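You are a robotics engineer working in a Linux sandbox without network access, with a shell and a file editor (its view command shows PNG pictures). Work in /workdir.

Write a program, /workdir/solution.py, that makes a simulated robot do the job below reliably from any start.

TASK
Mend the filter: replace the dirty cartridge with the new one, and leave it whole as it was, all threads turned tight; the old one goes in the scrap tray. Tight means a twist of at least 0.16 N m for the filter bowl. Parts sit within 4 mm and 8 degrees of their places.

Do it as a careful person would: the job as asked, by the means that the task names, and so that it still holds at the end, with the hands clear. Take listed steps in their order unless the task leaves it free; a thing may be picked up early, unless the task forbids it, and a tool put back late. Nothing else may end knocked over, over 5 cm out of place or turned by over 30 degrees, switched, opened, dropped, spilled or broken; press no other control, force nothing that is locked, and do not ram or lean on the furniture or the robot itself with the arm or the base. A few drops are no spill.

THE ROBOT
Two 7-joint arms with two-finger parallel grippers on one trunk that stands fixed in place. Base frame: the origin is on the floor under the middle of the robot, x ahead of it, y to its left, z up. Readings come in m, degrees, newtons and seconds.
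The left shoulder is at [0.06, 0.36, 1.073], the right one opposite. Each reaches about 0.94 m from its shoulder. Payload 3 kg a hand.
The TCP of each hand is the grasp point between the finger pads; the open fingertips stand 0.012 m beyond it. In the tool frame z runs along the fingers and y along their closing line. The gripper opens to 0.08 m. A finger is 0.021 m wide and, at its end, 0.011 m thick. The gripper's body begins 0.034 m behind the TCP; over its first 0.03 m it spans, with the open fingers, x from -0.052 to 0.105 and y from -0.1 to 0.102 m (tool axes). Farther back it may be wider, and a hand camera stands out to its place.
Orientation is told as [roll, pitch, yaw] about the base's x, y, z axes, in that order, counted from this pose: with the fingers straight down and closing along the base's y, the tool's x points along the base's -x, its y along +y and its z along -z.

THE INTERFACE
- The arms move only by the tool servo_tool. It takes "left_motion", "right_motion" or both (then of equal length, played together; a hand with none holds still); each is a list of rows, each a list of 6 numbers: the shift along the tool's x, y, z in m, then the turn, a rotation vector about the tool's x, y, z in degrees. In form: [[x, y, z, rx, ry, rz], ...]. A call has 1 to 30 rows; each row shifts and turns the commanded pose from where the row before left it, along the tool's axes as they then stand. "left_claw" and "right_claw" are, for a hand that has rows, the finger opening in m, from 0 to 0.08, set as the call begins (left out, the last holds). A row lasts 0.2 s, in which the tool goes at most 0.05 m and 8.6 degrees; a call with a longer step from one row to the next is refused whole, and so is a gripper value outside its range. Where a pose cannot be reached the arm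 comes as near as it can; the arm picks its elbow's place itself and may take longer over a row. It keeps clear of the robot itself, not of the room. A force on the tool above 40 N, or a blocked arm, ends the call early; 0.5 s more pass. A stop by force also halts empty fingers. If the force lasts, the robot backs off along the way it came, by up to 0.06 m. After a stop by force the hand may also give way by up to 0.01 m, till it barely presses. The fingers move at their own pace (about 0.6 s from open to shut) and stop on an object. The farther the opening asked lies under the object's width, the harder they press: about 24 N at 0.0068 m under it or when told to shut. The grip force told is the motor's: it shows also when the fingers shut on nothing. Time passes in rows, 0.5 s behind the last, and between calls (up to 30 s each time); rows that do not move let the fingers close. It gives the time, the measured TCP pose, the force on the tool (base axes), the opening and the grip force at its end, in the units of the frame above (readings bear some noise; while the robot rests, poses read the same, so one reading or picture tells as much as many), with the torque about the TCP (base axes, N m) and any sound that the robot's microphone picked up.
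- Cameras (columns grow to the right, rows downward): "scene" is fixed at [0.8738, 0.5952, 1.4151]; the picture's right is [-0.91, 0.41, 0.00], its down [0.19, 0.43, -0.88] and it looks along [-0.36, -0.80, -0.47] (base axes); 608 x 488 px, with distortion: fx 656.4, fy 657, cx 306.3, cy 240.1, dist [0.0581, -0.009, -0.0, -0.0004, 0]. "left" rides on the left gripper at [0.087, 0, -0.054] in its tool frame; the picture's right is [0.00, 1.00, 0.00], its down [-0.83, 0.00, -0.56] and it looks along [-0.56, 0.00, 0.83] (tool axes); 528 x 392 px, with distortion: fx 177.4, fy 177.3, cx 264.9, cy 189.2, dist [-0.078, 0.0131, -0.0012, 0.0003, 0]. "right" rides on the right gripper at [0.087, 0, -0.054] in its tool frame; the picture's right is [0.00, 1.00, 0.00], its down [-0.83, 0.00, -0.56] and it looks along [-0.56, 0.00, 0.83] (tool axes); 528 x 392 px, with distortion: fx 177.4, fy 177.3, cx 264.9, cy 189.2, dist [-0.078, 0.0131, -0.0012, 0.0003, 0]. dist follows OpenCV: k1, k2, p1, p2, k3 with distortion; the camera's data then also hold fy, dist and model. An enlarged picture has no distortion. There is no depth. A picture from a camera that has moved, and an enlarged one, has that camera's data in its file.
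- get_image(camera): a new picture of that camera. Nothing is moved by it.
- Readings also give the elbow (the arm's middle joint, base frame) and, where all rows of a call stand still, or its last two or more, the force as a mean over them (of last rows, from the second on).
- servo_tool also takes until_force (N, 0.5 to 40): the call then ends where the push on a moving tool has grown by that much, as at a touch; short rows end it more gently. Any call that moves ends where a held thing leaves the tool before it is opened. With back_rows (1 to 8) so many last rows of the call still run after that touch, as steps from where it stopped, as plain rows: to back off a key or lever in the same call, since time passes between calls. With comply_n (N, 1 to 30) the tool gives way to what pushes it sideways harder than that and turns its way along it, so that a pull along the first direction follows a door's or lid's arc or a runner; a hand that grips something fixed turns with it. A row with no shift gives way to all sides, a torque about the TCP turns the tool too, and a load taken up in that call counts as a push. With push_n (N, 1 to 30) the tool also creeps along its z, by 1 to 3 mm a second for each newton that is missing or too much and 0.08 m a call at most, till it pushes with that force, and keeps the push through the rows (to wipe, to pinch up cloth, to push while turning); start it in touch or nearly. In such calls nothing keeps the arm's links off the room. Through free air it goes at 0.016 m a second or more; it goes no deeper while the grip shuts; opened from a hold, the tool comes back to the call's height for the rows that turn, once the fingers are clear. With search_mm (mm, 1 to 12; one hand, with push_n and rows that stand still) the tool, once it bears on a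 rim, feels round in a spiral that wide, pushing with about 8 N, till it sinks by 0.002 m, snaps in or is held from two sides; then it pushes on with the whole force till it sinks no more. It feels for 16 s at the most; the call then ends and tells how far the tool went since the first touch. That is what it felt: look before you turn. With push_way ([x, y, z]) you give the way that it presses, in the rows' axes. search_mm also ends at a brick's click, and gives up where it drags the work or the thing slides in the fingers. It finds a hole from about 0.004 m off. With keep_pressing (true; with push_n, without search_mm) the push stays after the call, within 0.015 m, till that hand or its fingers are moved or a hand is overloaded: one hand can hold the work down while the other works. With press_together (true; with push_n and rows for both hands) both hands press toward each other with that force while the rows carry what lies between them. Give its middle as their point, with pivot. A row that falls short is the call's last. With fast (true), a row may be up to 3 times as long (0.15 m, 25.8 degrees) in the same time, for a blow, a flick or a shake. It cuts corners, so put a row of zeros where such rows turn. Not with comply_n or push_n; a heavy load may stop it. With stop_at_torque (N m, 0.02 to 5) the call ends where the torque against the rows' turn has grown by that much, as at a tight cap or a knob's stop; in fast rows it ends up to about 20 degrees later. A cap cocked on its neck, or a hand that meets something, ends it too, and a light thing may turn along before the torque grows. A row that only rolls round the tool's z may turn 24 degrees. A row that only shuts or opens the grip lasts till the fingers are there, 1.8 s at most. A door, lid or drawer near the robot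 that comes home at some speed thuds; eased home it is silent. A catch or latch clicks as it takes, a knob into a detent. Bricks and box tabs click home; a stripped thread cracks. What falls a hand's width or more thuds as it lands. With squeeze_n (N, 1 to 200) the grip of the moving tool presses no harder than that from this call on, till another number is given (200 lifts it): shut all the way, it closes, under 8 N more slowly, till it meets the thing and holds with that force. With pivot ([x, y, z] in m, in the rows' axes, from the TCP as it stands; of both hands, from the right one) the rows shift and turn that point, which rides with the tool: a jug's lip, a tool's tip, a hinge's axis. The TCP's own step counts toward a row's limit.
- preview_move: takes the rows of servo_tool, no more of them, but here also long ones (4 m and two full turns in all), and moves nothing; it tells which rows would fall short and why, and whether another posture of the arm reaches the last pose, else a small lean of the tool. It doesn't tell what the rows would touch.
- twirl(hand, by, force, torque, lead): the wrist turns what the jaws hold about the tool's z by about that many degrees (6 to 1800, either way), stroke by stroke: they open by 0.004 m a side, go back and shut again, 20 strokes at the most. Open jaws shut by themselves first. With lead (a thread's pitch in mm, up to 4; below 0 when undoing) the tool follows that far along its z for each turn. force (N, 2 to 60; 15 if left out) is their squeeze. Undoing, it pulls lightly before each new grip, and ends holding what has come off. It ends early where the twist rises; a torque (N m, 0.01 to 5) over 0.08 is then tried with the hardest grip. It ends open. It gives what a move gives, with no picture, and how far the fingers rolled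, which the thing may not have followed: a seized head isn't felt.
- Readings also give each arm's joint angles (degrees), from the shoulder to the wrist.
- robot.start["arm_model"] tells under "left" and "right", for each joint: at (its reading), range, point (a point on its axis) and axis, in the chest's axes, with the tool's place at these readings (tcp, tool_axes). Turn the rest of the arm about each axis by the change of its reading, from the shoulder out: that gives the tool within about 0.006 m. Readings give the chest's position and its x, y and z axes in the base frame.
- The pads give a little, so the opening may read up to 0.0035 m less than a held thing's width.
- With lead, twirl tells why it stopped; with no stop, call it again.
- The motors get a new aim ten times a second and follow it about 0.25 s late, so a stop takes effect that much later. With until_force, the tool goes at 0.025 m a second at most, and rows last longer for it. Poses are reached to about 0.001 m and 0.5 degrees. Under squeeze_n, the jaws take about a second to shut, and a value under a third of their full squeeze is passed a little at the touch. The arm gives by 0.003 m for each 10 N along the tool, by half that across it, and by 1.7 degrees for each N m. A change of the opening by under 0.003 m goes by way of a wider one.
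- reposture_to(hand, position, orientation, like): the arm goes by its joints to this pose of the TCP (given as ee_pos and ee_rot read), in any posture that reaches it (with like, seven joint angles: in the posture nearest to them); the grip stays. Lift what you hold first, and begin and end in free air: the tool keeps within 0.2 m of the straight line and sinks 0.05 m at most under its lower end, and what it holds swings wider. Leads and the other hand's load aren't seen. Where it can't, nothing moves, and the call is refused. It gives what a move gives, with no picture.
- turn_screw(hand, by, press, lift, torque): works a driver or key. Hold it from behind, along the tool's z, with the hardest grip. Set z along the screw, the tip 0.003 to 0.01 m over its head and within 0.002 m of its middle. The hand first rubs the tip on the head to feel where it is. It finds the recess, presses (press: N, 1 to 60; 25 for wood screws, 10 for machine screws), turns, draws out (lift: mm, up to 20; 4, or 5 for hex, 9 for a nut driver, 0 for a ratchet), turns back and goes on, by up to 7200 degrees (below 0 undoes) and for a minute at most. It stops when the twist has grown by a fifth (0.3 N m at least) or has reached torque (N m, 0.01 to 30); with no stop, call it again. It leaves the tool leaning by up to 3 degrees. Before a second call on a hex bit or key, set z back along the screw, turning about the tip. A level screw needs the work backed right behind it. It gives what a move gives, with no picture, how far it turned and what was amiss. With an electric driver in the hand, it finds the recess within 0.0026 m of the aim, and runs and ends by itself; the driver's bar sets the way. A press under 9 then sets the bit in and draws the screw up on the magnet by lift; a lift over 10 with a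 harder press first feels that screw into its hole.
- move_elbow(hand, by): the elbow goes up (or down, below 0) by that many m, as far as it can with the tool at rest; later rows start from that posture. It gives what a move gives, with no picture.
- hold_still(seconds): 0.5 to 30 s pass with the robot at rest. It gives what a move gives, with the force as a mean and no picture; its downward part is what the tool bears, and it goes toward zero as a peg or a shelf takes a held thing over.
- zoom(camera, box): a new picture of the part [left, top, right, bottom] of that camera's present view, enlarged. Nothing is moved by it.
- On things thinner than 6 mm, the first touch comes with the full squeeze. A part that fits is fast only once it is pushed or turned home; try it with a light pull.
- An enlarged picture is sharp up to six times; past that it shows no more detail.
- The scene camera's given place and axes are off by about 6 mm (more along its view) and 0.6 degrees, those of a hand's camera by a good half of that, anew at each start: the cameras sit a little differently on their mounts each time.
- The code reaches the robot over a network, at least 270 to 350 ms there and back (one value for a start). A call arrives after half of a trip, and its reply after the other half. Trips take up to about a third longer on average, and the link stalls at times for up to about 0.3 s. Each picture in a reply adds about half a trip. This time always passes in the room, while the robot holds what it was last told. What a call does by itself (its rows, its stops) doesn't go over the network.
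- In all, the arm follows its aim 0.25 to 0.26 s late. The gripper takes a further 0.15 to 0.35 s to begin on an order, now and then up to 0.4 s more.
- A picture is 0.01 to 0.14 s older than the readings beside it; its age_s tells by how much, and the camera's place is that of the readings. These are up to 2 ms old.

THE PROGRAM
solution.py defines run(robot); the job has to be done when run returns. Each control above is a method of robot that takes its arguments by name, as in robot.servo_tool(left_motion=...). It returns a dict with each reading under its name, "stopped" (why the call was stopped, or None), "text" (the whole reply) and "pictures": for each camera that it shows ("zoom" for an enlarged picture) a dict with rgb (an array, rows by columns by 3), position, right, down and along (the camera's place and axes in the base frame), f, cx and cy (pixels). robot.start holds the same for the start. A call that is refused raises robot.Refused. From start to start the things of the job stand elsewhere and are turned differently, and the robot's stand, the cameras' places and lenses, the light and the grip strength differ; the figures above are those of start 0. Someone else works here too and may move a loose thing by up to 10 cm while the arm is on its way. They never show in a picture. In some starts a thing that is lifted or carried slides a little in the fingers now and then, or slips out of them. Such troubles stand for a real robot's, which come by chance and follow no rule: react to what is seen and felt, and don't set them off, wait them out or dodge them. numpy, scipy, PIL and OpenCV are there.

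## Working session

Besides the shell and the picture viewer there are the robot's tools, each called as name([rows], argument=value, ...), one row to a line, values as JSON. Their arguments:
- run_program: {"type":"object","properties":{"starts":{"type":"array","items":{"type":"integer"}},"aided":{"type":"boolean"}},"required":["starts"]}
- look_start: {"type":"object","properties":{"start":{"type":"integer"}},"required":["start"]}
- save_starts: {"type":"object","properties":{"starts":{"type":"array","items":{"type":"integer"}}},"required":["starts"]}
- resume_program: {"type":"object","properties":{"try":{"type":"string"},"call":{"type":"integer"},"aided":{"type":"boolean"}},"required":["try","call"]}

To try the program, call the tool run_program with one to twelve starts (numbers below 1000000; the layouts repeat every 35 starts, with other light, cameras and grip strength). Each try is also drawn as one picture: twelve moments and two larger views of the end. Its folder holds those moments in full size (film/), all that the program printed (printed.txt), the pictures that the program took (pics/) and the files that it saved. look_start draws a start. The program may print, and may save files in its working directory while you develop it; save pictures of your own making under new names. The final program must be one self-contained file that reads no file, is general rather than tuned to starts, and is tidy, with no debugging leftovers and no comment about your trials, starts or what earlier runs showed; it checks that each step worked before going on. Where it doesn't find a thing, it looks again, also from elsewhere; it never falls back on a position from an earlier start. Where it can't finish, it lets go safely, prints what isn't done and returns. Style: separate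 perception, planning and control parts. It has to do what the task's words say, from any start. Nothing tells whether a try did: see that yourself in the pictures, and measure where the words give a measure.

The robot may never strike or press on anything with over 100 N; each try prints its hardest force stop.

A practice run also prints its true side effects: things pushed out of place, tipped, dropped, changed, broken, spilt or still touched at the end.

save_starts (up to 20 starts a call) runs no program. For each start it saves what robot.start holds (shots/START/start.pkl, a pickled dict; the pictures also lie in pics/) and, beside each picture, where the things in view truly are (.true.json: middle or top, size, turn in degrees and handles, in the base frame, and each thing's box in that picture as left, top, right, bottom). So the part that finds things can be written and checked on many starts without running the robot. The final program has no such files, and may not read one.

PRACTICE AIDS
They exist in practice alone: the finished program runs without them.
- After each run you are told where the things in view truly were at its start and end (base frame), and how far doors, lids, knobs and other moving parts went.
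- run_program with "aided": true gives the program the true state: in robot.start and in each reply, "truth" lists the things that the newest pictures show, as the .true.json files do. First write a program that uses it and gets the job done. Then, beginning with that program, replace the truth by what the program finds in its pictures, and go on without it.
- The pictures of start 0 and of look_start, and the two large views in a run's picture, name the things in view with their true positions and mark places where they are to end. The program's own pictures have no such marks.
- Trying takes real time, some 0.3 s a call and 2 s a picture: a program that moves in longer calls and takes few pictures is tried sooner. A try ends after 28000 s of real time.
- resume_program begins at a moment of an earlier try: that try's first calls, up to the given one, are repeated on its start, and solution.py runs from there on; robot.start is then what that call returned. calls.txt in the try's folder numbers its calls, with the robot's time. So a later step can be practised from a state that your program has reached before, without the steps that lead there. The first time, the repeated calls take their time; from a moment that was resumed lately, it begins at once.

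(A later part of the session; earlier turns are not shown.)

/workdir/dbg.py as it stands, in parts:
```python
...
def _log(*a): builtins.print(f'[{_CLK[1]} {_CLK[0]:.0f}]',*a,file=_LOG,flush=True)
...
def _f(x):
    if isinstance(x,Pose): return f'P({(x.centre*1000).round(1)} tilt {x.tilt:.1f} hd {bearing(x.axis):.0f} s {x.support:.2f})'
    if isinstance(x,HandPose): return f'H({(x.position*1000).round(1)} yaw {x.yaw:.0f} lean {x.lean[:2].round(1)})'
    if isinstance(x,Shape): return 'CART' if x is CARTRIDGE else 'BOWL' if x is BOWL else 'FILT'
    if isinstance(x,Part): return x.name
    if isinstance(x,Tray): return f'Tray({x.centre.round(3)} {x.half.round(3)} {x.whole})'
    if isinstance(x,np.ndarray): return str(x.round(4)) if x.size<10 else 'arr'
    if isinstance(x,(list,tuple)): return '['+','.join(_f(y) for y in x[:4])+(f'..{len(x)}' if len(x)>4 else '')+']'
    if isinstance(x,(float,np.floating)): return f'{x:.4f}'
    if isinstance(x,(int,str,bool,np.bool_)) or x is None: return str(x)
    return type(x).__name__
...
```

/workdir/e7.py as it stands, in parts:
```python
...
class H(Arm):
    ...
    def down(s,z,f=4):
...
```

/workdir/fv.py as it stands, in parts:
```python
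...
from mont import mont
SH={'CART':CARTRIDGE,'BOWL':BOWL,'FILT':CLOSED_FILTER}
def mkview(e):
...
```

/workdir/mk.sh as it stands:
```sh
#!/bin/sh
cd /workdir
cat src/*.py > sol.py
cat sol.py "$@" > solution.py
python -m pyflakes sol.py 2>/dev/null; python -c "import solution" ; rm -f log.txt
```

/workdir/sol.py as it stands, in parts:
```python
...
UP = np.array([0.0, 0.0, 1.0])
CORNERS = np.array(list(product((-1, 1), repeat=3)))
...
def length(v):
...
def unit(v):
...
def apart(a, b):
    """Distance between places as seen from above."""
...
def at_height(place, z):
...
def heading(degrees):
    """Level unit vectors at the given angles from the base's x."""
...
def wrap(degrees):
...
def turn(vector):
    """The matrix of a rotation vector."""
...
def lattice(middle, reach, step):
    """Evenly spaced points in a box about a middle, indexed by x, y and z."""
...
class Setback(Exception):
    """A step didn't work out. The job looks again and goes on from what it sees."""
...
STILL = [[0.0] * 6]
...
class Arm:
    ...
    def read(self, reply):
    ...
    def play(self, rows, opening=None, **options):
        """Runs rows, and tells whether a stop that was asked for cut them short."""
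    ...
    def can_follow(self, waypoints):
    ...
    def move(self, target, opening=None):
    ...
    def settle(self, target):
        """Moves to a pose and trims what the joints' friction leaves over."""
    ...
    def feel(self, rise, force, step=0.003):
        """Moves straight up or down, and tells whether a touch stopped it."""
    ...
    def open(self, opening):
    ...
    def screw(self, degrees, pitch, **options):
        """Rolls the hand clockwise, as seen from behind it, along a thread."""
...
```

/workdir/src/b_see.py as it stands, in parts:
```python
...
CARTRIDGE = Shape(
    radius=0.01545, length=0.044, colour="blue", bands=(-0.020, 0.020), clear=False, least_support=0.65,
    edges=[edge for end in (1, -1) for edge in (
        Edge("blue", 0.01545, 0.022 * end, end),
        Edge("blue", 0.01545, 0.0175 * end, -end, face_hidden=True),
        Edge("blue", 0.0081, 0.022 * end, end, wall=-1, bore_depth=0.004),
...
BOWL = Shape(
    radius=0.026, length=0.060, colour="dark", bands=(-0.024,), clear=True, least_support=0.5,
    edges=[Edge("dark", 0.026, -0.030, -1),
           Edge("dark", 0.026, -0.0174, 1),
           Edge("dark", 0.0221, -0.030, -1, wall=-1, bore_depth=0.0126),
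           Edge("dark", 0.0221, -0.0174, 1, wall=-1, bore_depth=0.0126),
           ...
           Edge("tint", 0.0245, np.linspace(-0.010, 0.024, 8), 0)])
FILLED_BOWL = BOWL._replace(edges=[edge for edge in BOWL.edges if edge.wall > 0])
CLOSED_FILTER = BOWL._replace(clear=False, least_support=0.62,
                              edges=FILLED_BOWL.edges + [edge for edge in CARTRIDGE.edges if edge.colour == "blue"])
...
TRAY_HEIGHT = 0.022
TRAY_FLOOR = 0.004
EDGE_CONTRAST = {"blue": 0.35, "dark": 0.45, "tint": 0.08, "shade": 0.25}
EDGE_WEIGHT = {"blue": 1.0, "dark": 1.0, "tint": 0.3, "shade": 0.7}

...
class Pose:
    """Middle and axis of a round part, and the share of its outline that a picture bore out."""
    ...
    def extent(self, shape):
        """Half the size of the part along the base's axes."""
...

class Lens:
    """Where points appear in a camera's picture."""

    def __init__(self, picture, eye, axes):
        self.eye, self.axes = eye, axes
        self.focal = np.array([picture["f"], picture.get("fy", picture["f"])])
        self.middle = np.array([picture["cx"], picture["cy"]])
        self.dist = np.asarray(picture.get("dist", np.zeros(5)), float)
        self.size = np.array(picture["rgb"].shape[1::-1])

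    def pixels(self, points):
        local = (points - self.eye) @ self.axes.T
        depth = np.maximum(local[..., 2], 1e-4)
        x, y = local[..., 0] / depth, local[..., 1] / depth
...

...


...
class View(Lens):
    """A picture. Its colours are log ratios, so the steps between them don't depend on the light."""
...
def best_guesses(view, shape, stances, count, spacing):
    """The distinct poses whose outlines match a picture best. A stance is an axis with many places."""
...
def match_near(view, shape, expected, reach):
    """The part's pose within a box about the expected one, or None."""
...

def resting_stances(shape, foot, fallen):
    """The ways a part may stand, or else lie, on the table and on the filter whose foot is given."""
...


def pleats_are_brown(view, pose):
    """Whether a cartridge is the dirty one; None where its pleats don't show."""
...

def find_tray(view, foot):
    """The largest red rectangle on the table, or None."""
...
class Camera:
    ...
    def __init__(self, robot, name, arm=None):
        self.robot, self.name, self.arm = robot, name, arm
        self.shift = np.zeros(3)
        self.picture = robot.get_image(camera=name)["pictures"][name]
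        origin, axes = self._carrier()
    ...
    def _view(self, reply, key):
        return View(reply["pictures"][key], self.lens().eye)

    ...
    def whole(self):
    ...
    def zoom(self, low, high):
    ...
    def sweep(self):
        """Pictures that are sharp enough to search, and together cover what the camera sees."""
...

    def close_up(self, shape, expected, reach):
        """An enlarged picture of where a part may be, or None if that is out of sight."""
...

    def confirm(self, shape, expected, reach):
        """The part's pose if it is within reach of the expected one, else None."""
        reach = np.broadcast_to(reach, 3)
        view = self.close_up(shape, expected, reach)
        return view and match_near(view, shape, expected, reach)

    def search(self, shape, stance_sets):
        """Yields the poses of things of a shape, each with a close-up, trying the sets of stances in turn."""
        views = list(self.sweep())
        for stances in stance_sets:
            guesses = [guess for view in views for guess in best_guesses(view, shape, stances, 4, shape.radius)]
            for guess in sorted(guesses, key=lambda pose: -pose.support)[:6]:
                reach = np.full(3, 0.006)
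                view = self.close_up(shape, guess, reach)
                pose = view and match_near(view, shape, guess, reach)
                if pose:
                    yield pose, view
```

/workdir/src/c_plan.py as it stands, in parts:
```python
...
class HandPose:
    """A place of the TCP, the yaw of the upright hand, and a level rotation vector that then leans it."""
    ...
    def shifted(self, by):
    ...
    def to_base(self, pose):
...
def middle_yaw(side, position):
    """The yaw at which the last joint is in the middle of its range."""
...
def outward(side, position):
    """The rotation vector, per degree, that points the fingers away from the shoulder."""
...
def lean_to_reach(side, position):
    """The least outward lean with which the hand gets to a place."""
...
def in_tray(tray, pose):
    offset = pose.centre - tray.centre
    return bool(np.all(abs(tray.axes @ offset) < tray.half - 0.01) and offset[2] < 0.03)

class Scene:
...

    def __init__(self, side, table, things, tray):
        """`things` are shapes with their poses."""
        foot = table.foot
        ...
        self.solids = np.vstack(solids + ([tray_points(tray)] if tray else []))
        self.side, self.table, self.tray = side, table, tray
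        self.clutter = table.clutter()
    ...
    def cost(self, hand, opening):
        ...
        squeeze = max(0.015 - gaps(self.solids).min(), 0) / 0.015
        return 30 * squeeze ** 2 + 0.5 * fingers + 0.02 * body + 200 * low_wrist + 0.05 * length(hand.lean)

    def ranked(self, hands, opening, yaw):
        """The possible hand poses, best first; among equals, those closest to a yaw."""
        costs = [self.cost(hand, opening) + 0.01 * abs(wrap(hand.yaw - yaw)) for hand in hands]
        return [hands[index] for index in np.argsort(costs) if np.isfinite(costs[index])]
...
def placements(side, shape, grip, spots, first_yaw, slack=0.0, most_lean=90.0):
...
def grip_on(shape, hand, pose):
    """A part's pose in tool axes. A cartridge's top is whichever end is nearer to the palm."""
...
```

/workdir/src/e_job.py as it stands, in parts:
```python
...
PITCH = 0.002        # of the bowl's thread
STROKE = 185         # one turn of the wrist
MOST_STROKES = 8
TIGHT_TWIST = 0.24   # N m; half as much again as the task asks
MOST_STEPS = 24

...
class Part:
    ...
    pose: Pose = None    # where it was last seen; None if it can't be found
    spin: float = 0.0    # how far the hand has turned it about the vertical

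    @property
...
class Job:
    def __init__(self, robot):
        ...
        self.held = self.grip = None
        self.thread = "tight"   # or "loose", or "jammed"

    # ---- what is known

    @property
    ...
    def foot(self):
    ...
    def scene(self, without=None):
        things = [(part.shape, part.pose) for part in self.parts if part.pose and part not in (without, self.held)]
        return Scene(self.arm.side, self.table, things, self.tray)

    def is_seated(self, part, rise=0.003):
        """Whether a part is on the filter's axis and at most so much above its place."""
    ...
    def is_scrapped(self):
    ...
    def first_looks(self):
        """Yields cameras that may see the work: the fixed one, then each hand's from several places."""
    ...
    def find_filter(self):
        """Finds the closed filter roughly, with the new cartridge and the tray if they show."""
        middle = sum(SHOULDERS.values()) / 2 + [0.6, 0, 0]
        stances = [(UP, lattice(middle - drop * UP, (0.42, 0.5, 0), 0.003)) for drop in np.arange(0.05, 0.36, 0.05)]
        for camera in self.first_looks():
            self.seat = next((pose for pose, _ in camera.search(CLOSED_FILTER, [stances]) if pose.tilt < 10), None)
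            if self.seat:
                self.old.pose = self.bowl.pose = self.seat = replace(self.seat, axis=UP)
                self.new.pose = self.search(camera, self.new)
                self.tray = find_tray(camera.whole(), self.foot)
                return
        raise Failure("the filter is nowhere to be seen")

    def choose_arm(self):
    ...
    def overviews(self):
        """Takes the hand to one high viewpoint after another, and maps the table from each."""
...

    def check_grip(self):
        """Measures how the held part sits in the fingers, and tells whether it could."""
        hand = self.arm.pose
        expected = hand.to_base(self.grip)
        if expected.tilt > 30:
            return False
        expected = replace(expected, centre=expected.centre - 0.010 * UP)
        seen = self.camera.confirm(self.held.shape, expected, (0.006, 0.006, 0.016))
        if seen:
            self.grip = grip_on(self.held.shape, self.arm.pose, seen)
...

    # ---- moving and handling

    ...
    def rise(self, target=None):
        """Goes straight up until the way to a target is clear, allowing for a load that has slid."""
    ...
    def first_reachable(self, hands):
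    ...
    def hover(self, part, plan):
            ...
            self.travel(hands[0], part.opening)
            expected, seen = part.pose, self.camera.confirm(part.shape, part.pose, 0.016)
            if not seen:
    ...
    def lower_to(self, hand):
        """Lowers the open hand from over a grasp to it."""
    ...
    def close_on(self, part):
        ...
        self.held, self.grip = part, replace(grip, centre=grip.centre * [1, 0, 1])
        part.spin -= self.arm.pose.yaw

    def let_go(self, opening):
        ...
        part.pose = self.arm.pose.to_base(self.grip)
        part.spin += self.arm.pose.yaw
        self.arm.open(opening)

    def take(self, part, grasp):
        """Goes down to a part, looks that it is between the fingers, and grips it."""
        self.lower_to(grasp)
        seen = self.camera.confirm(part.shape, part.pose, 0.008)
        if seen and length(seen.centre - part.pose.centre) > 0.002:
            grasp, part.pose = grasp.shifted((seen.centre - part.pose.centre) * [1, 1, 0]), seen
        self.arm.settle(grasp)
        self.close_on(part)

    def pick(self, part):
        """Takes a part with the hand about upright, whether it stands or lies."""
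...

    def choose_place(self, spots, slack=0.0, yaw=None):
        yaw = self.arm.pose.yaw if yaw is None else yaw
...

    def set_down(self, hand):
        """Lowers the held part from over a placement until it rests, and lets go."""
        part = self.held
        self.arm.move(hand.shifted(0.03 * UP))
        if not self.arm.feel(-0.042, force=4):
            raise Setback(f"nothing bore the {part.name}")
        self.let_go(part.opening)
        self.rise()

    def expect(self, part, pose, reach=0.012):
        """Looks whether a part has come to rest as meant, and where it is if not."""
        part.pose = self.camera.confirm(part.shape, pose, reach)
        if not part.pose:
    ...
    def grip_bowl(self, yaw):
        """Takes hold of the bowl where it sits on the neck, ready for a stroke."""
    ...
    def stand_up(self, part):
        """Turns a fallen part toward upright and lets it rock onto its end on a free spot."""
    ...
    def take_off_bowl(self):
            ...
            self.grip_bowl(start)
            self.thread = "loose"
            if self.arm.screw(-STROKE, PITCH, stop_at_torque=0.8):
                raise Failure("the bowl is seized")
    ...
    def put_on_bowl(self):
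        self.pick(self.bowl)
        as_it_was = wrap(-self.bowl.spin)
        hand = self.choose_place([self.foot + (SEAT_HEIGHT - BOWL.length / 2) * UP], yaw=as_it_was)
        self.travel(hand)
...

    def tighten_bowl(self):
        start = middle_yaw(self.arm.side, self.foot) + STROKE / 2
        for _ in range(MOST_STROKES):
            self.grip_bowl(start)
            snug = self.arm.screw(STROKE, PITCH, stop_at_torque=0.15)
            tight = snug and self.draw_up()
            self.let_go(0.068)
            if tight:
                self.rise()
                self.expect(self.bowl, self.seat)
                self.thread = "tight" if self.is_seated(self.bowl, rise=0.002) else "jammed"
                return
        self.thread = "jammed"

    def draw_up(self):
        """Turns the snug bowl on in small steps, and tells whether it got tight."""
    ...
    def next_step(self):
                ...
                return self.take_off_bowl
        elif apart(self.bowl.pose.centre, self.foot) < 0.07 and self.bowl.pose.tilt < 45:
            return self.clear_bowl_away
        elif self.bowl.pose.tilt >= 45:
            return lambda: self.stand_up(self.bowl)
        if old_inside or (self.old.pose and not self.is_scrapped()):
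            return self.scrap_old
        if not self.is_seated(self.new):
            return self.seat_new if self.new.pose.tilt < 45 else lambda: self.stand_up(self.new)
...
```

```bash
cd /workdir && python - <<'E'
def sub(s,a,b):
    assert s.count(a)==1,(s.count(a),a)
    return s.replace(a,b)
def between(s,a,b,new):
    i=s.index(a);j=s.index(b,i) if b else len(s)
    return s[:i]+new+s[j:]
p='src/b_see.py';s=open(p).read()
s=sub(s,'clear=False, least_support=0.65','clear=False, least_support=0.62')
s=sub(s,'FILLED_BOWL = BOWL._replace(edges','FILLED_BOWL = BOWL._replace(least_support=0.48, edges')
s=sub(s,'''TRAY_FLOOR = 0.004
''','''TRAY_FLOOR = 0.004
PLAIN_SUPPORT = 0.76   # a part that is borne out this well needs no further look
''')
s=sub(s,'''class Lens:''','''def best_of(*poses):
    return max(filter(None, poses), key=lambda pose: pose.support, default=None)


def is_plain(pose):
    return bool(pose) and pose.support >= PLAIN_SUPPORT


def mirrored(shape, pose):
    """The pose with the first band in the same place and the rest of the part on its other side."""
    return Pose(pose.centre + 2 * shape.bands[0] * pose.axis, -pose.axis)


class Lens:''')
s=between(s,'def resting_stances','def pleats_are_brown','''def resting_stances(shape, foot):
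    """Yields sets of ways in which a part may rest near the filter's foot: standing, fallen, propped up."""
    table, on_filter = lattice(foot, (0.32, 0.32, 0), 0.003), lattice(foot + 0.04 * UP, (0.045, 0.045, 0.012), 0.003)
    propped = [lattice(foot + 0.01 * UP, (0.28, 0.28, 0), 0.004), on_filter[::2, ::2, ::2] + 0.01 * UP]
    most = 90 if shape is CARTRIDGE else 180
    for tilts, step, floors in (((0,), 360, [table, on_filter]), ((90, 180), 15, [table, on_filter]),
                                ((22, 45, 68, 90, 112, 135, 158), 30, propped)):
        axes = [turn(tilt * level) @ UP for tilt in tilts if tilt <= most
                for level in heading(np.arange(0, 1 if tilt == 180 else 180 if tilt == most else 360, step))]
        yield [(axis, floor + Pose(foot, axis).extent(shape)[2] * UP) for axis in axes for floor in floors]


''')
s=sub(s,'''        self.shift = np.zeros(3)
''','''        self.shift, self.latest = np.zeros(3), None
''')
s=sub(s,'''        return View(reply["pictures"][key], self.lens().eye)''','''        self.latest = View(reply["pictures"][key], self.lens().eye)
        return self.latest''')
s=between(s,'    def close_up(',None,'''    def confirm(self, shape, expected, reach):
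        """The part's pose in an enlarged picture if it is within reach of the expected one, else None."""
        lens, reach = self.lens(), np.broadcast_to(reach, 3)
        corners = lens.pixels(expected.centre + CORNERS * (expected.extent(shape) + reach))
        low, high = np.maximum(corners.min(axis=0), 0), np.minimum(corners.max(axis=0), lens.size)
        return match_near(self.zoom(low, high), shape, expected, reach) if np.all(high - low > 12) else None

    def guesses(self, shape, stance_sets):
        """Yields rough poses that are worth a closer look, trying the sets of stances in turn."""
        views = list(self.sweep())
        for stances in stance_sets:
            found = [guess for view in views for guess in best_guesses(view, shape, stances, 4, shape.radius)]
            yield from sorted(found, key=lambda pose: -pose.support)[:5]


''')
open(p,'w').write(s)

p='src/c_plan.py';s=open(p).read()
s=sub(s,'''    def __init__(self, side, table, things, tray):
        """`things` are shapes with their poses."""''','''    def __init__(self, side, table, things, tray, failed):
        """`things` are shapes with their poses; `failed` are hand poses that didn't work out."""''')
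s=sub(s,'''self.side, self.table, self.tray = side, table, tray''','''self.side, self.table, self.tray, self.failed = side, table, tray, failed''')
s=sub(s,'''        return 30 * squeeze ** 2 + 0.5 * fingers + 0.02 * body + 200 * low_wrist + 0.05 * length(hand.lean)
''','''        failures = sum(apart(hand.position, other.position) < 0.02 and np.trace(axes.T @ other.axes) > 2.7
                       for other in self.failed)
        return (30 * squeeze ** 2 + 0.5 * fingers + 0.02 * body + 200 * low_wrist + 0.05 * length(hand.lean)
                + 10 * failures)
''')
s=sub(s,'0.01 * abs(wrap(hand.yaw - yaw))','0.01 * abs(hand.yaw - yaw)')
open(p,'w').write(s)

p='src/e_job.py';s=open(p).read()
s=sub(s,'''STROKE = 185 ''','''THREAD = 720         # from where it takes hold to tight
STROKE = 185 ''')
s=sub(s,'MOST_STEPS = 24','MOST_STEPS = 30')
s=sub(s,'''    spin: float = 0.0    # how far the hand has turned it about the vertical
''','')
s=sub(s,'''        self.thread = "tight"   # or "loose", or "jammed"
''','''        self.thread = "tight"   # or "loose", or "jammed"
        self.screwed = 0        # how far the bowl has been turned on since it was last undone
        self.failed = []        # grasps and placements that ended in a setback
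''')
s=sub(s,'things, self.tray)','things, self.tray, self.failed)')
s=sub(s,'''        for camera in self.first_looks():
            self.seat = next((pose for pose, _ in camera.search(CLOSED_FILTER, [stances]) if pose.tilt < 10), None)
            if self.seat:
                self.old.pose = self.bowl.pose = self.seat = replace(self.seat, axis=UP)
                self.new.pose = self.search(camera, self.new)
                self.tray = find_tray(camera.whole(), self.foot)
                return
''','''        for camera in self.first_looks():
            for guess in camera.guesses(CLOSED_FILTER, [stances]):
                seen = camera.confirm(CLOSED_FILTER, guess, 0.006)
                if seen and seen.tilt < 10:
                    self.camera = camera
                    self.old.pose = self.bowl.pose = self.seat = replace(seen, axis=UP)
                    self.new.pose = self.search(self.new)
                    return
''')
s=sub(s,"Finds the closed filter roughly, with the new cartridge and the tray if they show.","Finds the closed filter roughly, and the new cartridge if it shows.")
s=between(s,'    def search(','    def check_grip','''    def confirm(self, part, expected, reach):
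        """The part's pose if it is within reach of the expected one, else None."""
        offset = expected.centre - self.seat.centre
        filled = part is self.bowl and length(offset[:2]) < 0.015 and offset[2] < 0.04
        return self.camera.confirm(FILLED_BOWL if filled else part.shape, expected, reach)

    def may_rest(self, part, pose):
        """Whether a pose is on the table or not far above it, and not that of another part."""
        bottom = pose.centre[2] - pose.extent(part.shape)[2] - self.foot[2]
        return -0.012 < bottom < 0.09 and not any(
            other is not part and other.shape is part.shape and is_plain(other.pose)
            and length(pose.centre - other.pose.centre) < 0.025 for other in self.parts)

    def search(self, part):
        """Looks for a part anywhere in view, standing or fallen."""
        best = None
        for guess in self.camera.guesses(part.shape, resting_stances(part.shape, self.foot)):
            pose = self.may_rest(part, guess) and self.confirm(part, guess, 0.006)
            if not (pose and self.may_rest(part, pose)):
                continue
            if part is self.bowl:
                other_way = mirrored(BOWL, pose)
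                best = best_of(best, pose, self.may_rest(part, other_way) and self.confirm(part, other_way, 0.004))
            elif pleats_are_brown(self.camera.latest, pose) is (part is self.old):
                best = best_of(best, pose)
            if is_plain(best):
                break
        return best

    def review(self, parts):
        """Looks from on high until the tray and these parts are plainly seen, or no viewpoint is left."""
        expected, tray = {part: part.pose for part in parts}, None
        for part in parts:
            part.pose = None
        for view in self.overviews():
            if not (tray and tray.whole):
                tray = find_tray(view, self.foot) or tray
            for part in parts:
                if expected[part] and not is_plain(part.pose):
                    part.pose = best_of(part.pose, self.confirm(part, expected[part], 0.014))
            for part in parts:
                if not is_plain(part.pose):
                    part.pose = best_of(part.pose, self.search(part))
            if tray and all(is_plain(part.pose) for part in parts):
                break
        self.tray = tray

''')
s=between(s,'    def check_grip','    # ---- moving and handling','''    def check_grip(self):
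        """Measures how the held part sits in the fingers, in which it may have slid down."""
        expected = self.arm.pose.to_base(self.grip)
        if expected.tilt < 30:
            seen = self.confirm(self.held, replace(expected, centre=expected.centre - 0.010 * UP), (0.006, 0.006, 0.016))
            if seen:
                self.grip = grip_on(self.held.shape, self.arm.pose, seen)

''')
s=sub(s,'self.camera.confirm(part.shape, part.pose, 0.016)','self.confirm(part, part.pose, 0.016)')
s=sub(s,'self.camera.confirm(part.shape, part.pose, 0.008)','self.confirm(part, part.pose, 0.008)')
s=sub(s,'self.camera.confirm(part.shape, pose, reach)','self.confirm(part, pose, reach)')
s=sub(s,'''        part.spin -= self.arm.pose.yaw
''','')
s=sub(s,'''        part.spin += self.arm.pose.yaw
''','')
s=sub(s,'''        self.lower_to(grasp)
        seen =''','''        self.failed.append(grasp)
        self.lower_to(grasp)
        seen =''')
s=sub(s,'''        self.arm.settle(grasp)
        self.close_on(part)
''','''        self.arm.settle(grasp)
        self.close_on(part)
        self.failed.pop()
''')
s=between(s,'    def choose_place','    def set_down','''    def choose_place(self, spots, slack=0.0):
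        yaw = self.arm.pose.yaw
        hands = placements(self.arm.side, self.held.shape, self.grip, spots, yaw, slack)
        return self.first_reachable(self.scene().ranked(hands, self.held.opening, yaw))

''')
s=sub(s,'''        part = self.held
        self.arm.move(hand.shifted(0.03 * UP))
        if not self.arm.feel(-0.042, force=4):
            raise Setback(f"nothing bore the {part.name}")
''','''        part = self.held
        self.failed.append(hand)
        self.arm.move(hand.shifted(0.03 * UP))
        if not self.arm.feel(-0.042, force=4):
            raise Setback(f"nothing bore the {part.name}")
        self.failed.pop()
''')
s=sub(s,'''        as_it_was = wrap(-self.bowl.spin)
''','')
s=sub(s,', yaw=as_it_was)',')')
s=sub(s,'''            self.thread = "loose"
''','''            self.thread, self.screwed = "loose", 0
''')
s=between(s,'    def tighten_bowl','    def draw_up','''    def tighten_bowl(self):
        start = middle_yaw(self.arm.side, self.foot) + STROKE / 2
        for _ in range(MOST_STROKES):
            self.grip_bowl(start)
            snug = self.arm.screw(STROKE, PITCH, stop_at_torque=0.15)
            self.screwed += start - self.arm.pose.yaw
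            cocked = snug and self.screwed < THREAD - STROKE
            tight = snug and not cocked and self.draw_up()
            self.let_go(0.068)
            if tight or cocked:
                break
        self.thread = "tight" if tight else "jammed"
        self.rise()

''')
s=sub(s,'''        elif apart(self.bowl.pose.centre, self.foot) < 0.07 and self.bowl.pose.tilt < 45:
            return self.clear_bowl_away
        elif self.bowl.pose.tilt >= 45:
            return lambda: self.stand_up(self.bowl)
''','''        elif self.bowl.pose.tilt >= 45:
            return lambda: self.stand_up(self.bowl)
        elif apart(self.bowl.pose.centre, self.foot) < 0.05 or (not self.is_scrapped() and self.tray and in_tray(self.tray, self.bowl.pose)):
            return self.clear_bowl_away
''')
open(p,'w').write(s)

p='src/c_plan.py';s=open(p).read()
s=sub(s,'and offset[2] < 0.03)','and offset[2] < 0.035)')
open(p,'w').write(s)
p='dbg.py';s=open(p).read()
s=sub(s,"'BOWL' if x is BOWL else","'BOWL' if x is BOWL else 'FULL' if x is FILLED_BOWL else")
open(p,'w').write(s)
E
sed -i "s/'FILT':CLOSED_FILTER/'FILT':CLOSED_FILTER,'FULL':FILLED_BOWL/" fv.py
cat > drop.py <<'E'

# ---------------- practice harness: drop the carried part on purpose
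_SALT=int(open('/workdir/salt').read()) if False else SALT
class _Drop:
    def __init__(s,job):
        st=job.robot.start;s.rng=np.random.default_rng([int(abs(st['left_ee_pos'][0])*1e4),int(abs(st['right_ee_pos'][1])*1e4),int(st['pictures']['scene']['rgb'][:9,:9].sum()),SALT])
        s.lift=int(s.rng.choice(LIFTS));s.n=0;s.done=False
_ji2=Job.__init__
def _ji3(s,r): _ji2(s,r);s._d=_Drop(s)
Job.__init__=_ji3
_tv=Job.travel
def _travel(s,target,opening=None):
    d=s._d
    if s.held and not d.done and s.held is [s.bowl,s.old,s.new,s.bowl][d.lift] and (d.lift!=3 or s.is_seated(s.new)):
        d.done=True;s.rise(target);h=s.arm.pose;u=d.rng.choice([0,1,d.rng.random(),d.rng.random()])
        pos=h.position+u*(at_height(target.position,h.position[2])-h.position)
        lean=d.rng.uniform(4,MAXLEAN)*unit(outward(s.arm.side,pos)*d.rng.uniform(-0.3,1)+heading(np.array(d.rng.uniform(0,360)))*0.8)
        hand=HandPose(pos+0.01*UP,h.yaw,lean)
        if not s.arm.can_follow([hand]): hand=HandPose(pos,h.yaw,lean_to_reach(s.arm.side,pos)+0.1*lean)
        s.arm.move(hand);_log('DROP',s.held.name,_f(hand),u)
        s.arm.least_opening=None;s.arm.play(STILL*4,0.08);s.arm.play(STILL,0.0)
        raise Setback('dropped on purpose')
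    return _tv(s,target,opening)
Job.travel=_travel
E
sed -i '/^_SALT/d' drop.py
printf '\nSALT=1;LIFTS=[0,0,1,2,2,3,3];MAXLEAN=35\n' > cfg.py
./mk.sh dbg.py cfg.py drop.py
```

```text
(no output)
```

run_program(starts=[4,0,1,2,3,5,8,15,17,28], aided=true)

```text
start 4: the program ran to its end; ended at 417 s after 215 calls; force stops 0; side effects: none; picture: runs/015_start4/film.png
truly, at the start (base frame, m): cartridge middle [0.531, 0.065, 0.872], turned -58.0 degrees; filter bowl middle [0.69, -0.065, 0.91], turned -90.0 degrees; dirty cartridge middle [0.69, -0.065, 0.91], turned -90.0 degrees; scrap top [0.539, -0.072, 0.854], turned -32.0 degrees; blue t-shirt middle [0.582, 0.219, 0.876]; cup pallet middle [0.8, 0.395, 0.875], turned -90.0 degrees; scrap tray middle [0.539, -0.072, 0.861], turned -32.0 degrees
truly, at the end (base frame, m): cartridge middle [0.689, -0.066, 0.91], turned -78.0 degrees; filter bowl middle [0.69, -0.065, 0.91], turned -49.0 degrees; dirty cartridge middle [0.539, -0.073, 0.876], turned 134.0 degrees; scrap top [0.539, -0.072, 0.854], turned -32.0 degrees; scrap tray middle [0.539, -0.072, 0.861], turned -32.0 degrees; blue t-shirt middle [0.582, 0.219, 0.876]
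Setback: dropped on purpose.
The filter is mended.

start 0: the program ran to its end; ended at 409 s after 216 calls; force stops 0; side effects: none; picture: runs/015_start0/film.png
truly, at the start (base frame, m): cartridge middle [0.57, 0.037, 0.872], turned 19.0 degrees; filter bowl middle [0.74, -0.065, 0.91], turned -90.0 degrees; dirty cartridge middle [0.74, -0.065, 0.91], turned -90.0 degrees; scrap top [0.594, -0.085, 0.854], turned -70.0 degrees; blue t-shirt middle [0.632, 0.219, 0.876]; scrap tray middle [0.594, -0.085, 0.861], turned -70.0 degrees; cup pallet middle [0.85, 0.395, 0.875], turned -90.0 degrees
truly, at the end (base frame, m): cartridge middle [0.74, -0.065, 0.91], turned 18.0 degrees; filter bowl middle [0.74, -0.065, 0.91], turned 90.0 degrees; dirty cartridge middle [0.593, -0.086, 0.876], turned -45.0 degrees; scrap top [0.594, -0.085, 0.854], turned -70.0 degrees; scrap tray middle [0.594, -0.085, 0.861], turned -70.0 degrees; blue t-shirt middle [0.632, 0.219, 0.876]
Setback: dropped on purpose.
The filter is mended.

start 1: the program ran to its end; ended at 422 s after 207 calls; force stops 0; side effects: none; picture: runs/015_start1/film.png
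truly, at the start (base frame, m): cartridge middle [0.434, 0.1, 0.872], turned -12.0 degrees; filter bowl middle [0.64, -0.015, 0.91], turned -90.0 degrees; dirty cartridge middle [0.64, -0.015, 0.91], turned -90.0 degrees; scrap top [0.493, -0.054, 0.854], turned -20.0 degrees; blue t-shirt middle [0.532, 0.269, 0.876]; scrap tray middle [0.493, -0.054, 0.861], turned -20.0 degrees; cup pallet middle [0.75, 0.445, 0.875], turned -90.0 degrees
truly, at the end (base frame, m): cartridge middle [0.64, -0.015, 0.91], turned -13.0 degrees; filter bowl middle [0.64, -0.015, 0.91], turned -19.0 degrees; dirty cartridge middle [0.491, -0.056, 0.869], turned 167.0 degrees; scrap top [0.493, -0.055, 0.854], turned -20.0 degrees; scrap tray middle [0.493, -0.055, 0.861], turned -20.0 degrees; blue t-shirt middle [0.532, 0.269, 0.876]
Setback: dropped on purpose.
The filter is mended.

start 2: the program ran to its end; ended at 441 s after 230 calls; force stops 0; side effects: none; picture: runs/015_start2/film.png
truly, at the start (base frame, m): cartridge middle [0.661, -0.012, 0.872], turned 18.0 degrees; filter bowl middle [0.74, -0.115, 0.91], turned -90.0 degrees; dirty cartridge middle [0.74, -0.115, 0.91], turned -90.0 degrees; scrap top [0.596, -0.128, 0.854], turned -88.0 degrees; blue t-shirt middle [0.632, 0.169, 0.876]; scrap tray middle [0.596, -0.128, 0.861], turned -88.0 degrees; cup pallet middle [0.85, 0.345, 0.875], turned -90.0 degrees
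truly, at the end (base frame, m): cartridge middle [0.74, -0.115, 0.91], turned 18.0 degrees; filter bowl middle [0.74, -0.115, 0.91], turned -130.0 degrees; dirty cartridge middle [0.599, -0.128, 0.869], turned -84.0 degrees; scrap top [0.596, -0.128, 0.854], turned -88.0 degrees; scrap tray middle [0.596, -0.128, 0.861], turned -88.0 degrees; blue t-shirt middle [0.632, 0.169, 0.876]
Setback: dropped on purpose.
The filter is mended.

start 3: the program ran to its end; ended at 407 s after 192 calls; force stops 0; side effects: none; picture: runs/015_start3/film.png
truly, at the start (base frame, m): cartridge middle [0.602, -0.036, 0.872], turned -176.0 degrees; filter bowl middle [0.64, 0.035, 0.91], turned -90.0 degrees; dirty cartridge middle [0.64, 0.035, 0.91], turned -90.0 degrees; scrap top [0.475, 0.009, 0.854], turned -97.0 degrees; blue t-shirt middle [0.532, 0.319, 0.876]; scrap tray middle [0.475, 0.009, 0.861], turned -97.0 degrees
truly, at the end (base frame, m): cartridge middle [0.64, 0.036, 0.91], turned -177.0 degrees; filter bowl middle [0.64, 0.035, 0.91], turned -18.0 degrees; dirty cartridge middle [0.475, 0.007, 0.869], turned -103.0 degrees; scrap top [0.475, 0.009, 0.854], turned -97.0 degrees; scrap tray middle [0.475, 0.009, 0.861], turned -97.0 degrees; blue t-shirt middle [0.532, 0.319, 0.876]
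Setback: dropped on purpose.
The filter is mended.

start 5: the program ran to its end; ended at 110 s after 48 calls; force stops 5, the hardest at 53 N; side effects: vf bowl is still touched; picture: runs/015_start5/film.png
truly, at the start (base frame, m): cartridge middle [0.727, -0.17, 0.872], turned -34.0 degrees; filter bowl middle [0.79, -0.115, 0.91], turned -90.0 degrees; dirty cartridge middle [0.79, -0.115, 0.91], turned -90.0 degrees; scrap top [0.63, -0.129, 0.854], turned -97.0 degrees; blue t-shirt middle [0.682, 0.169, 0.876]; scrap tray middle [0.63, -0.129, 0.861], turned -97.0 degrees
truly, at the end (base frame, m): cartridge middle [0.727, -0.17, 0.872], turned -34.0 degrees; filter bowl middle [0.79, -0.115, 0.913], turned 112.0 degrees; dirty cartridge middle [0.79, -0.115, 0.91], turned -90.0 degrees; scrap top [0.63, -0.129, 0.854], turned -97.0 degrees; scrap tray middle [0.63, -0.129, 0.861], turned -97.0 degrees; blue t-shirt middle [0.682, 0.169, 0.876]
Setback: stopped in row 4 (right hand): the force on the tool passed its limit at 53 N (the readings are from after the stop); the commanded pose is now the measured one.
Setback: stopped in row 3 (right hand): the force on the tool passed its limit at 44 N (the readings are from after the stop); the commanded pose is now the measured one.
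Setback: stopped in row 3 (right hand): the force on the tool passed its limit at 46 N (the readings are from after the stop); the commanded pose is now the measured one.
Setback: stopped in row 3 (right hand): the force on the tool passed its limit at 46 N (the readings are from after the stop); the commanded pose is now the measured one.
Stopped: the hand can't get clear.
Stopped: stopped in row 3 (right hand): the force on the tool passed its limit at 46 N (the readings are from after the stop); the commanded pose is now the measured one.
Not done: dirty cartridge into the scrap tray; new cartridge into the filter; bowl on and tight.

start 8: the program ran to its end; ended at 416 s after 224 calls; force stops 0; side effects: none; picture: runs/015_start8/film.png
truly, at the start (base frame, m): cartridge middle [0.668, 0.171, 0.872], turned 73.0 degrees; filter bowl middle [0.74, 0.085, 0.91], turned -90.0 degrees; dirty cartridge middle [0.74, 0.085, 0.91], turned -90.0 degrees; scrap top [0.605, 0.034, 0.854], turned -91.0 degrees; blue t-shirt middle [0.633, 0.369, 0.876]; scrap tray middle [0.605, 0.034, 0.861], turned -91.0 degrees
truly, at the end (base frame, m): cartridge middle [0.741, 0.085, 0.91], turned 72.0 degrees; filter bowl middle [0.74, 0.085, 0.91], turned -72.0 degrees; dirty cartridge middle [0.633, 0.014, 0.876], turned -150.0 degrees; scrap top [0.605, 0.034, 0.854], turned -91.0 degrees; scrap tray middle [0.605, 0.034, 0.861], turned -91.0 degrees; blue t-shirt middle [0.632, 0.369, 0.876]
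Setback: dropped on purpose.
Setback: the hand met something on its way down.
The filter is mended.

start 15: the program ran to its end; ended at 371 s after 190 calls; force stops 0; side effects: none; picture: runs/015_start15/film.png
truly, at the start (base frame, m): cartridge middle [0.716, 0.071, 0.872], turned -25.0 degrees; filter bowl middle [0.79, -0.065, 0.91], turned -90.0 degrees; dirty cartridge middle [0.79, -0.065, 0.91], turned -90.0 degrees; scrap top [0.631, -0.109, 0.854], turned -103.0 degrees; blue t-shirt middle [0.682, 0.219, 0.876]; scrap tray middle [0.631, -0.109, 0.861], turned -103.0 degrees
truly, at the end (base frame, m): cartridge middle [0.79, -0.065, 0.91], turned -3.0 degrees; filter bowl middle [0.79, -0.065, 0.91], turned -62.0 degrees; dirty cartridge middle [0.63, -0.108, 0.876], turned -75.0 degrees; scrap top [0.631, -0.109, 0.854], turned -103.0 degrees; scrap tray middle [0.631, -0.109, 0.861], turned -103.0 degrees; blue t-shirt middle [0.682, 0.219, 0.876]
Setback: dropped on purpose.
Setback: the arm fell short of its aim.
The filter is mended.

start 17: the program ran to its end; ended at 525 s after 288 calls; force stops 0; side effects: none; picture: runs/015_start17/film.png
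truly, at the start (base frame, m): cartridge middle [0.537, 0.019, 0.872], turned 42.0 degrees; filter bowl middle [0.64, -0.115, 0.91], turned -90.0 degrees; dirty cartridge middle [0.64, -0.115, 0.91], turned -90.0 degrees; scrap top [0.505, -0.13, 0.854], turned -138.0 degrees; blue t-shirt middle [0.532, 0.169, 0.876]; scrap tray middle [0.505, -0.13, 0.861], turned -138.0 degrees; cup pallet middle [0.75, 0.345, 0.875], turned -90.0 degrees
truly, at the end (base frame, m): cartridge middle [0.64, -0.115, 0.91], turned 41.0 degrees; filter bowl middle [0.678, 0.133, 0.876], turned 61.0 degrees; dirty cartridge middle [0.503, -0.132, 0.876], turned -105.0 degrees; scrap top [0.505, -0.13, 0.854], turned -138.0 degrees; scrap tray middle [0.505, -0.13, 0.861], turned -138.0 degrees; blue t-shirt middle [0.532, 0.169, 0.876]
Setback: dropped on purpose.
Setback: the hand can't get at the fallen bowl.
Setback: the hand can't get at the fallen bowl.
Setback: the hand can't get at the fallen bowl.
Setback: the hand can't get at the fallen bowl.
Setback: the hand can't get at the fallen bowl.
Setback: the hand can't get at the fallen bowl.
Setback: the hand can't get at the fallen bowl.
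Setback: the hand can't get at the fallen bowl.
Setback: the hand can't get at the fallen bowl.
Setback: the hand can't get at the fallen bowl.
Setback: the hand can't get at the fallen bowl.
Setback: the hand can't get at the fallen bowl.
Setback: the hand can't get at the fallen bowl.
Setback: the hand can't get at the fallen bowl.
Setback: the hand can't get at the fallen bowl.
Setback: the hand can't get at the fallen bowl.
Setback: the hand can't get at the fallen bowl.
Setback: the hand can't get at the fallen bowl.
Setback: the hand can't get at the fallen bowl.
Setback: the hand can't get at the fallen bowl.
Setback: the hand can't get at the fallen bowl.
Setback: the hand can't get at the fallen bowl.
Setback: the hand can't get at the fallen bowl.
Setback: the hand can't get at the fallen bowl.
Setback: the hand can't get at the fallen bowl.
Setback: the hand can't get at the fallen bowl.
Stopped: too many setbacks.
Not done: bowl on and tight.

start 28: the program ran to its end; ended at 1023 s after 467 calls; force stops 0; side effects: none; picture: runs/015_start28/film.png
truly, at the start (base frame, m): cartridge middle [0.712, 0.019, 0.872], turned 13.0 degrees; filter bowl middle [0.69, 0.085, 0.91], turned -90.0 degrees; dirty cartridge middle [0.69, 0.085, 0.91], turned -90.0 degrees; scrap top [0.521, 0.046, 0.854], turned -77.0 degrees; blue t-shirt middle [0.583, 0.369, 0.876]; scrap tray middle [0.521, 0.046, 0.861], turned -77.0 degrees
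truly, at the end (base frame, m): cartridge middle [0.749, 0.04, 0.865], turned 139.0 degrees; filter bowl middle [0.546, 0.19, 0.88], turned -29.0 degrees; dirty cartridge middle [0.52, 0.046, 0.876], turned -120.0 degrees; scrap top [0.521, 0.046, 0.854], turned -77.0 degrees; scrap tray middle [0.521, 0.046, 0.861], turned -77.0 degrees; blue t-shirt middle [0.583, 0.369, 0.876]
Setback: dropped on purpose.
Setback: the hand met something on its way down.
Setback: the hand met something on its way down.
Setback: the hand met something on its way down.
Setback: the hand met something on its way down.
Setback: the hand met something on its way down.
Setback: the hand met something on its way down.
Setback: the hand met something on its way down.
Setback: the hand met something on its way down.
Setback: the hand met something on its way down.
Setback: the hand met something on its way down.
Setback: the hand met something on its way down.
Setback: the hand met something on its way down.
Setback: the hand met something on its way down.
Setback: the hand met something on its way down.
Setback: the hand met something on its way down.
Setback: the hand met something on its way down.
Setback: the hand met something on its way down.
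Setback: the hand met something on its way down.
Setback: the hand met something on its way down.
Setback: the hand met something on its way down.
Setback: the hand met something on its way down.
Setback: the hand met something on its way down.
Setback: the hand met something on its way down.
Setback: the hand met something on its way down.
Setback: the hand met something on its way down.
Setback: the hand met something on its way down.
Setback: the hand met something on its way down.
Stopped: too many setbacks.
Not done: new cartridge into the filter; bowl on and tight.
```

```bash
cd /workdir; sed -n '/take_off_bowl/,$p' runs/015_start5/log.txt | cut -c1-270
```

```text
[21 47] >> take_off_bowl  filter[ 790 -115  910]t0y-90 dirty [ 790 -115  910]t0y-90 cartri[ 727 -170  872]t0y-34
[24 54]    settle H([ 790.2 -115.   973.3] yaw -29 lean [0. 0.]) -> None  H([ 790.1 -115.2  973.7] yaw -29 lean [ 0.2 -0.5]) op 0.0801
[25 57]    feel -0.0592 -> False  H([ 790.5 -114.6  913.8] yaw -29 lean [ 0.2 -0.5]) op 0.0801
[27 59]    settle H([ 790.2 -115.   914.5] yaw -29 lean [0. 0.]) -> None  H([ 790.6 -114.6  915.7] yaw -29 lean [0.  0.4]) op 0.0801
[28 62]    close_on BOWL -> None  H([ 790.2 -115.5  915.3] yaw -29 lean [-0.1  0.5]) op 0.0496
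[29 67]    screw -185 0.0020 -> False  H([ 789.7 -114.9  916.3] yaw 156 lean [-0.  -0.1]) op 0.0496
[30 68]    feel 0.0050 -> True  H([ 789.7 -115.   916.2] yaw 156 lean [ 0. -0.]) op 0.0496
[33 77]    settle H([ 790.2 -115.   915.4] yaw -29 lean [0. 0.]) -> None  H([ 790.3 -114.7  916.4] yaw -29 lean [-0.2  0.2]) op 0.0683
[34 79]    close_on BOWL -> None  H([ 789.9 -115.   916.8] yaw -29 lean [-0.2  0.2]) op 0.0492
[35 84]    screw -185 0.0020 -> False  H([ 790.3 -115.3  917.4] yaw 156 lean [-0.2 -0.1]) op 0.0492
[36 85]    feel 0.0050 -> True  H([ 790.2 -115.3  917.4] yaw 156 lean [-0.2 -0.1]) op 0.0495
[40 94]    settle H([ 790.2 -115.   916. ] yaw -29 lean [0. 0.]) -> None  H([ 790.3 -114.9  915.6] yaw -29 lean [0.1 0. ]) op 0.0682
[41 96]    close_on BOWL -> None  H([ 790.3 -115.4  915.6] yaw -29 lean [0.1 0.2]) op 0.0487
[42 102]    screw -185 0.0020 -> False  H([ 789.8 -114.8  916.7] yaw 156 lean [-0.1 -0.1]) op 0.0487
[43 103]    feel 0.0050 -> False  H([ 789.8 -114.8  916.8] yaw 156 lean [-0.1 -0.1]) op 0.0487
[44 105]      TEXT servo_tool ['stops so far: 1, the hardest at 53 N', 'stopped in row 4 (right hand): the force on the tool passed its limit at 53 N (the readings are from after the stop); the commanded pose is now the measured one']
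[44 105] PRINT Setback: stopped in row 4 (right hand): the force on the tool passed its limit at 53 N (the readings are from after the stop); the commanded pose is now the measured one.
[44 105] >> make_safe  filter[ 790 -115  913]t0y111 dirty [ 790 -115  910]t0y-90 cartri[ 727 -170  872]t0y-34
[45 106]      TEXT servo_tool ['stops so far: 2, the hardest at 53 N', 'stopped in row 3 (right hand): the force on the tool passed its limit at 44 N (the readings are from after the stop); the commanded pose is now the measured one']
[45 106] PRINT Setback: stopped in row 3 (right hand): the force on the tool passed its limit at 44 N (the readings are from after the stop); the commanded pose is now the measured one.
[45 106] >> make_safe  filter[ 790 -115  913]t0y111 dirty [ 790 -115  910]t0y-90 cartri[ 727 -170  872]t0y-34
[46 108]      TEXT servo_tool ['stops so far: 3, the hardest at 53 N', 'stopped in row 3 (right hand): the force on the tool passed its limit at 46 N (the readings are from after the stop); the commanded pose is now the measured one']
[46 108] PRINT Setback: stopped in row 3 (right hand): the force on the tool passed its limit at 46 N (the readings are from after the stop); the commanded pose is now the measured one.
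[46 108] >> make_safe  filter[ 790 -115  913]t0y111 dirty [ 790 -115  910]t0y-90 cartri[ 727 -170  872]t0y-34
[47 109]      TEXT servo_tool ['stops so far: 4, the hardest at 53 N', 'stopped in row 3 (right hand): the force on the tool passed its limit at 46 N (the readings are from after the stop); the commanded pose is now the measured one']
[47 109] PRINT Setback: stopped in row 3 (right hand): the force on the tool passed its limit at 46 N (the readings are from after the stop); the commanded pose is now the measured one.
[47 109] PRINT Stopped: the hand can't get clear.
[47 109] >> make_safe  filter[ 790 -115  913]t0y112 dirty [ 790 -115  910]t0y-90 cartri[ 727 -170  872]t0y-34
[48 110]      TEXT servo_tool ['stops so far: 5, the hardest at 53 N', 'stopped in row 3 (right hand): the force on the tool passed its limit at 46 N (the readings are from after the stop); the commanded pose is now the measured one']
[48 110] PRINT Stopped: stopped in row 3 (right hand): the force on the tool passed its limit at 46 N (the readings are from after the stop); the commanded pose is now the measured one.
[48 110] PRINT Not done: dirty cartridge into the scrap tray; new cartridge into the filter; bowl on and tight.
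[48 110] END filter[ 790 -115  913]t0y112 dirty [ 790 -115  910]t0y-90 cartri[ 727 -170  872]t0y-34
```

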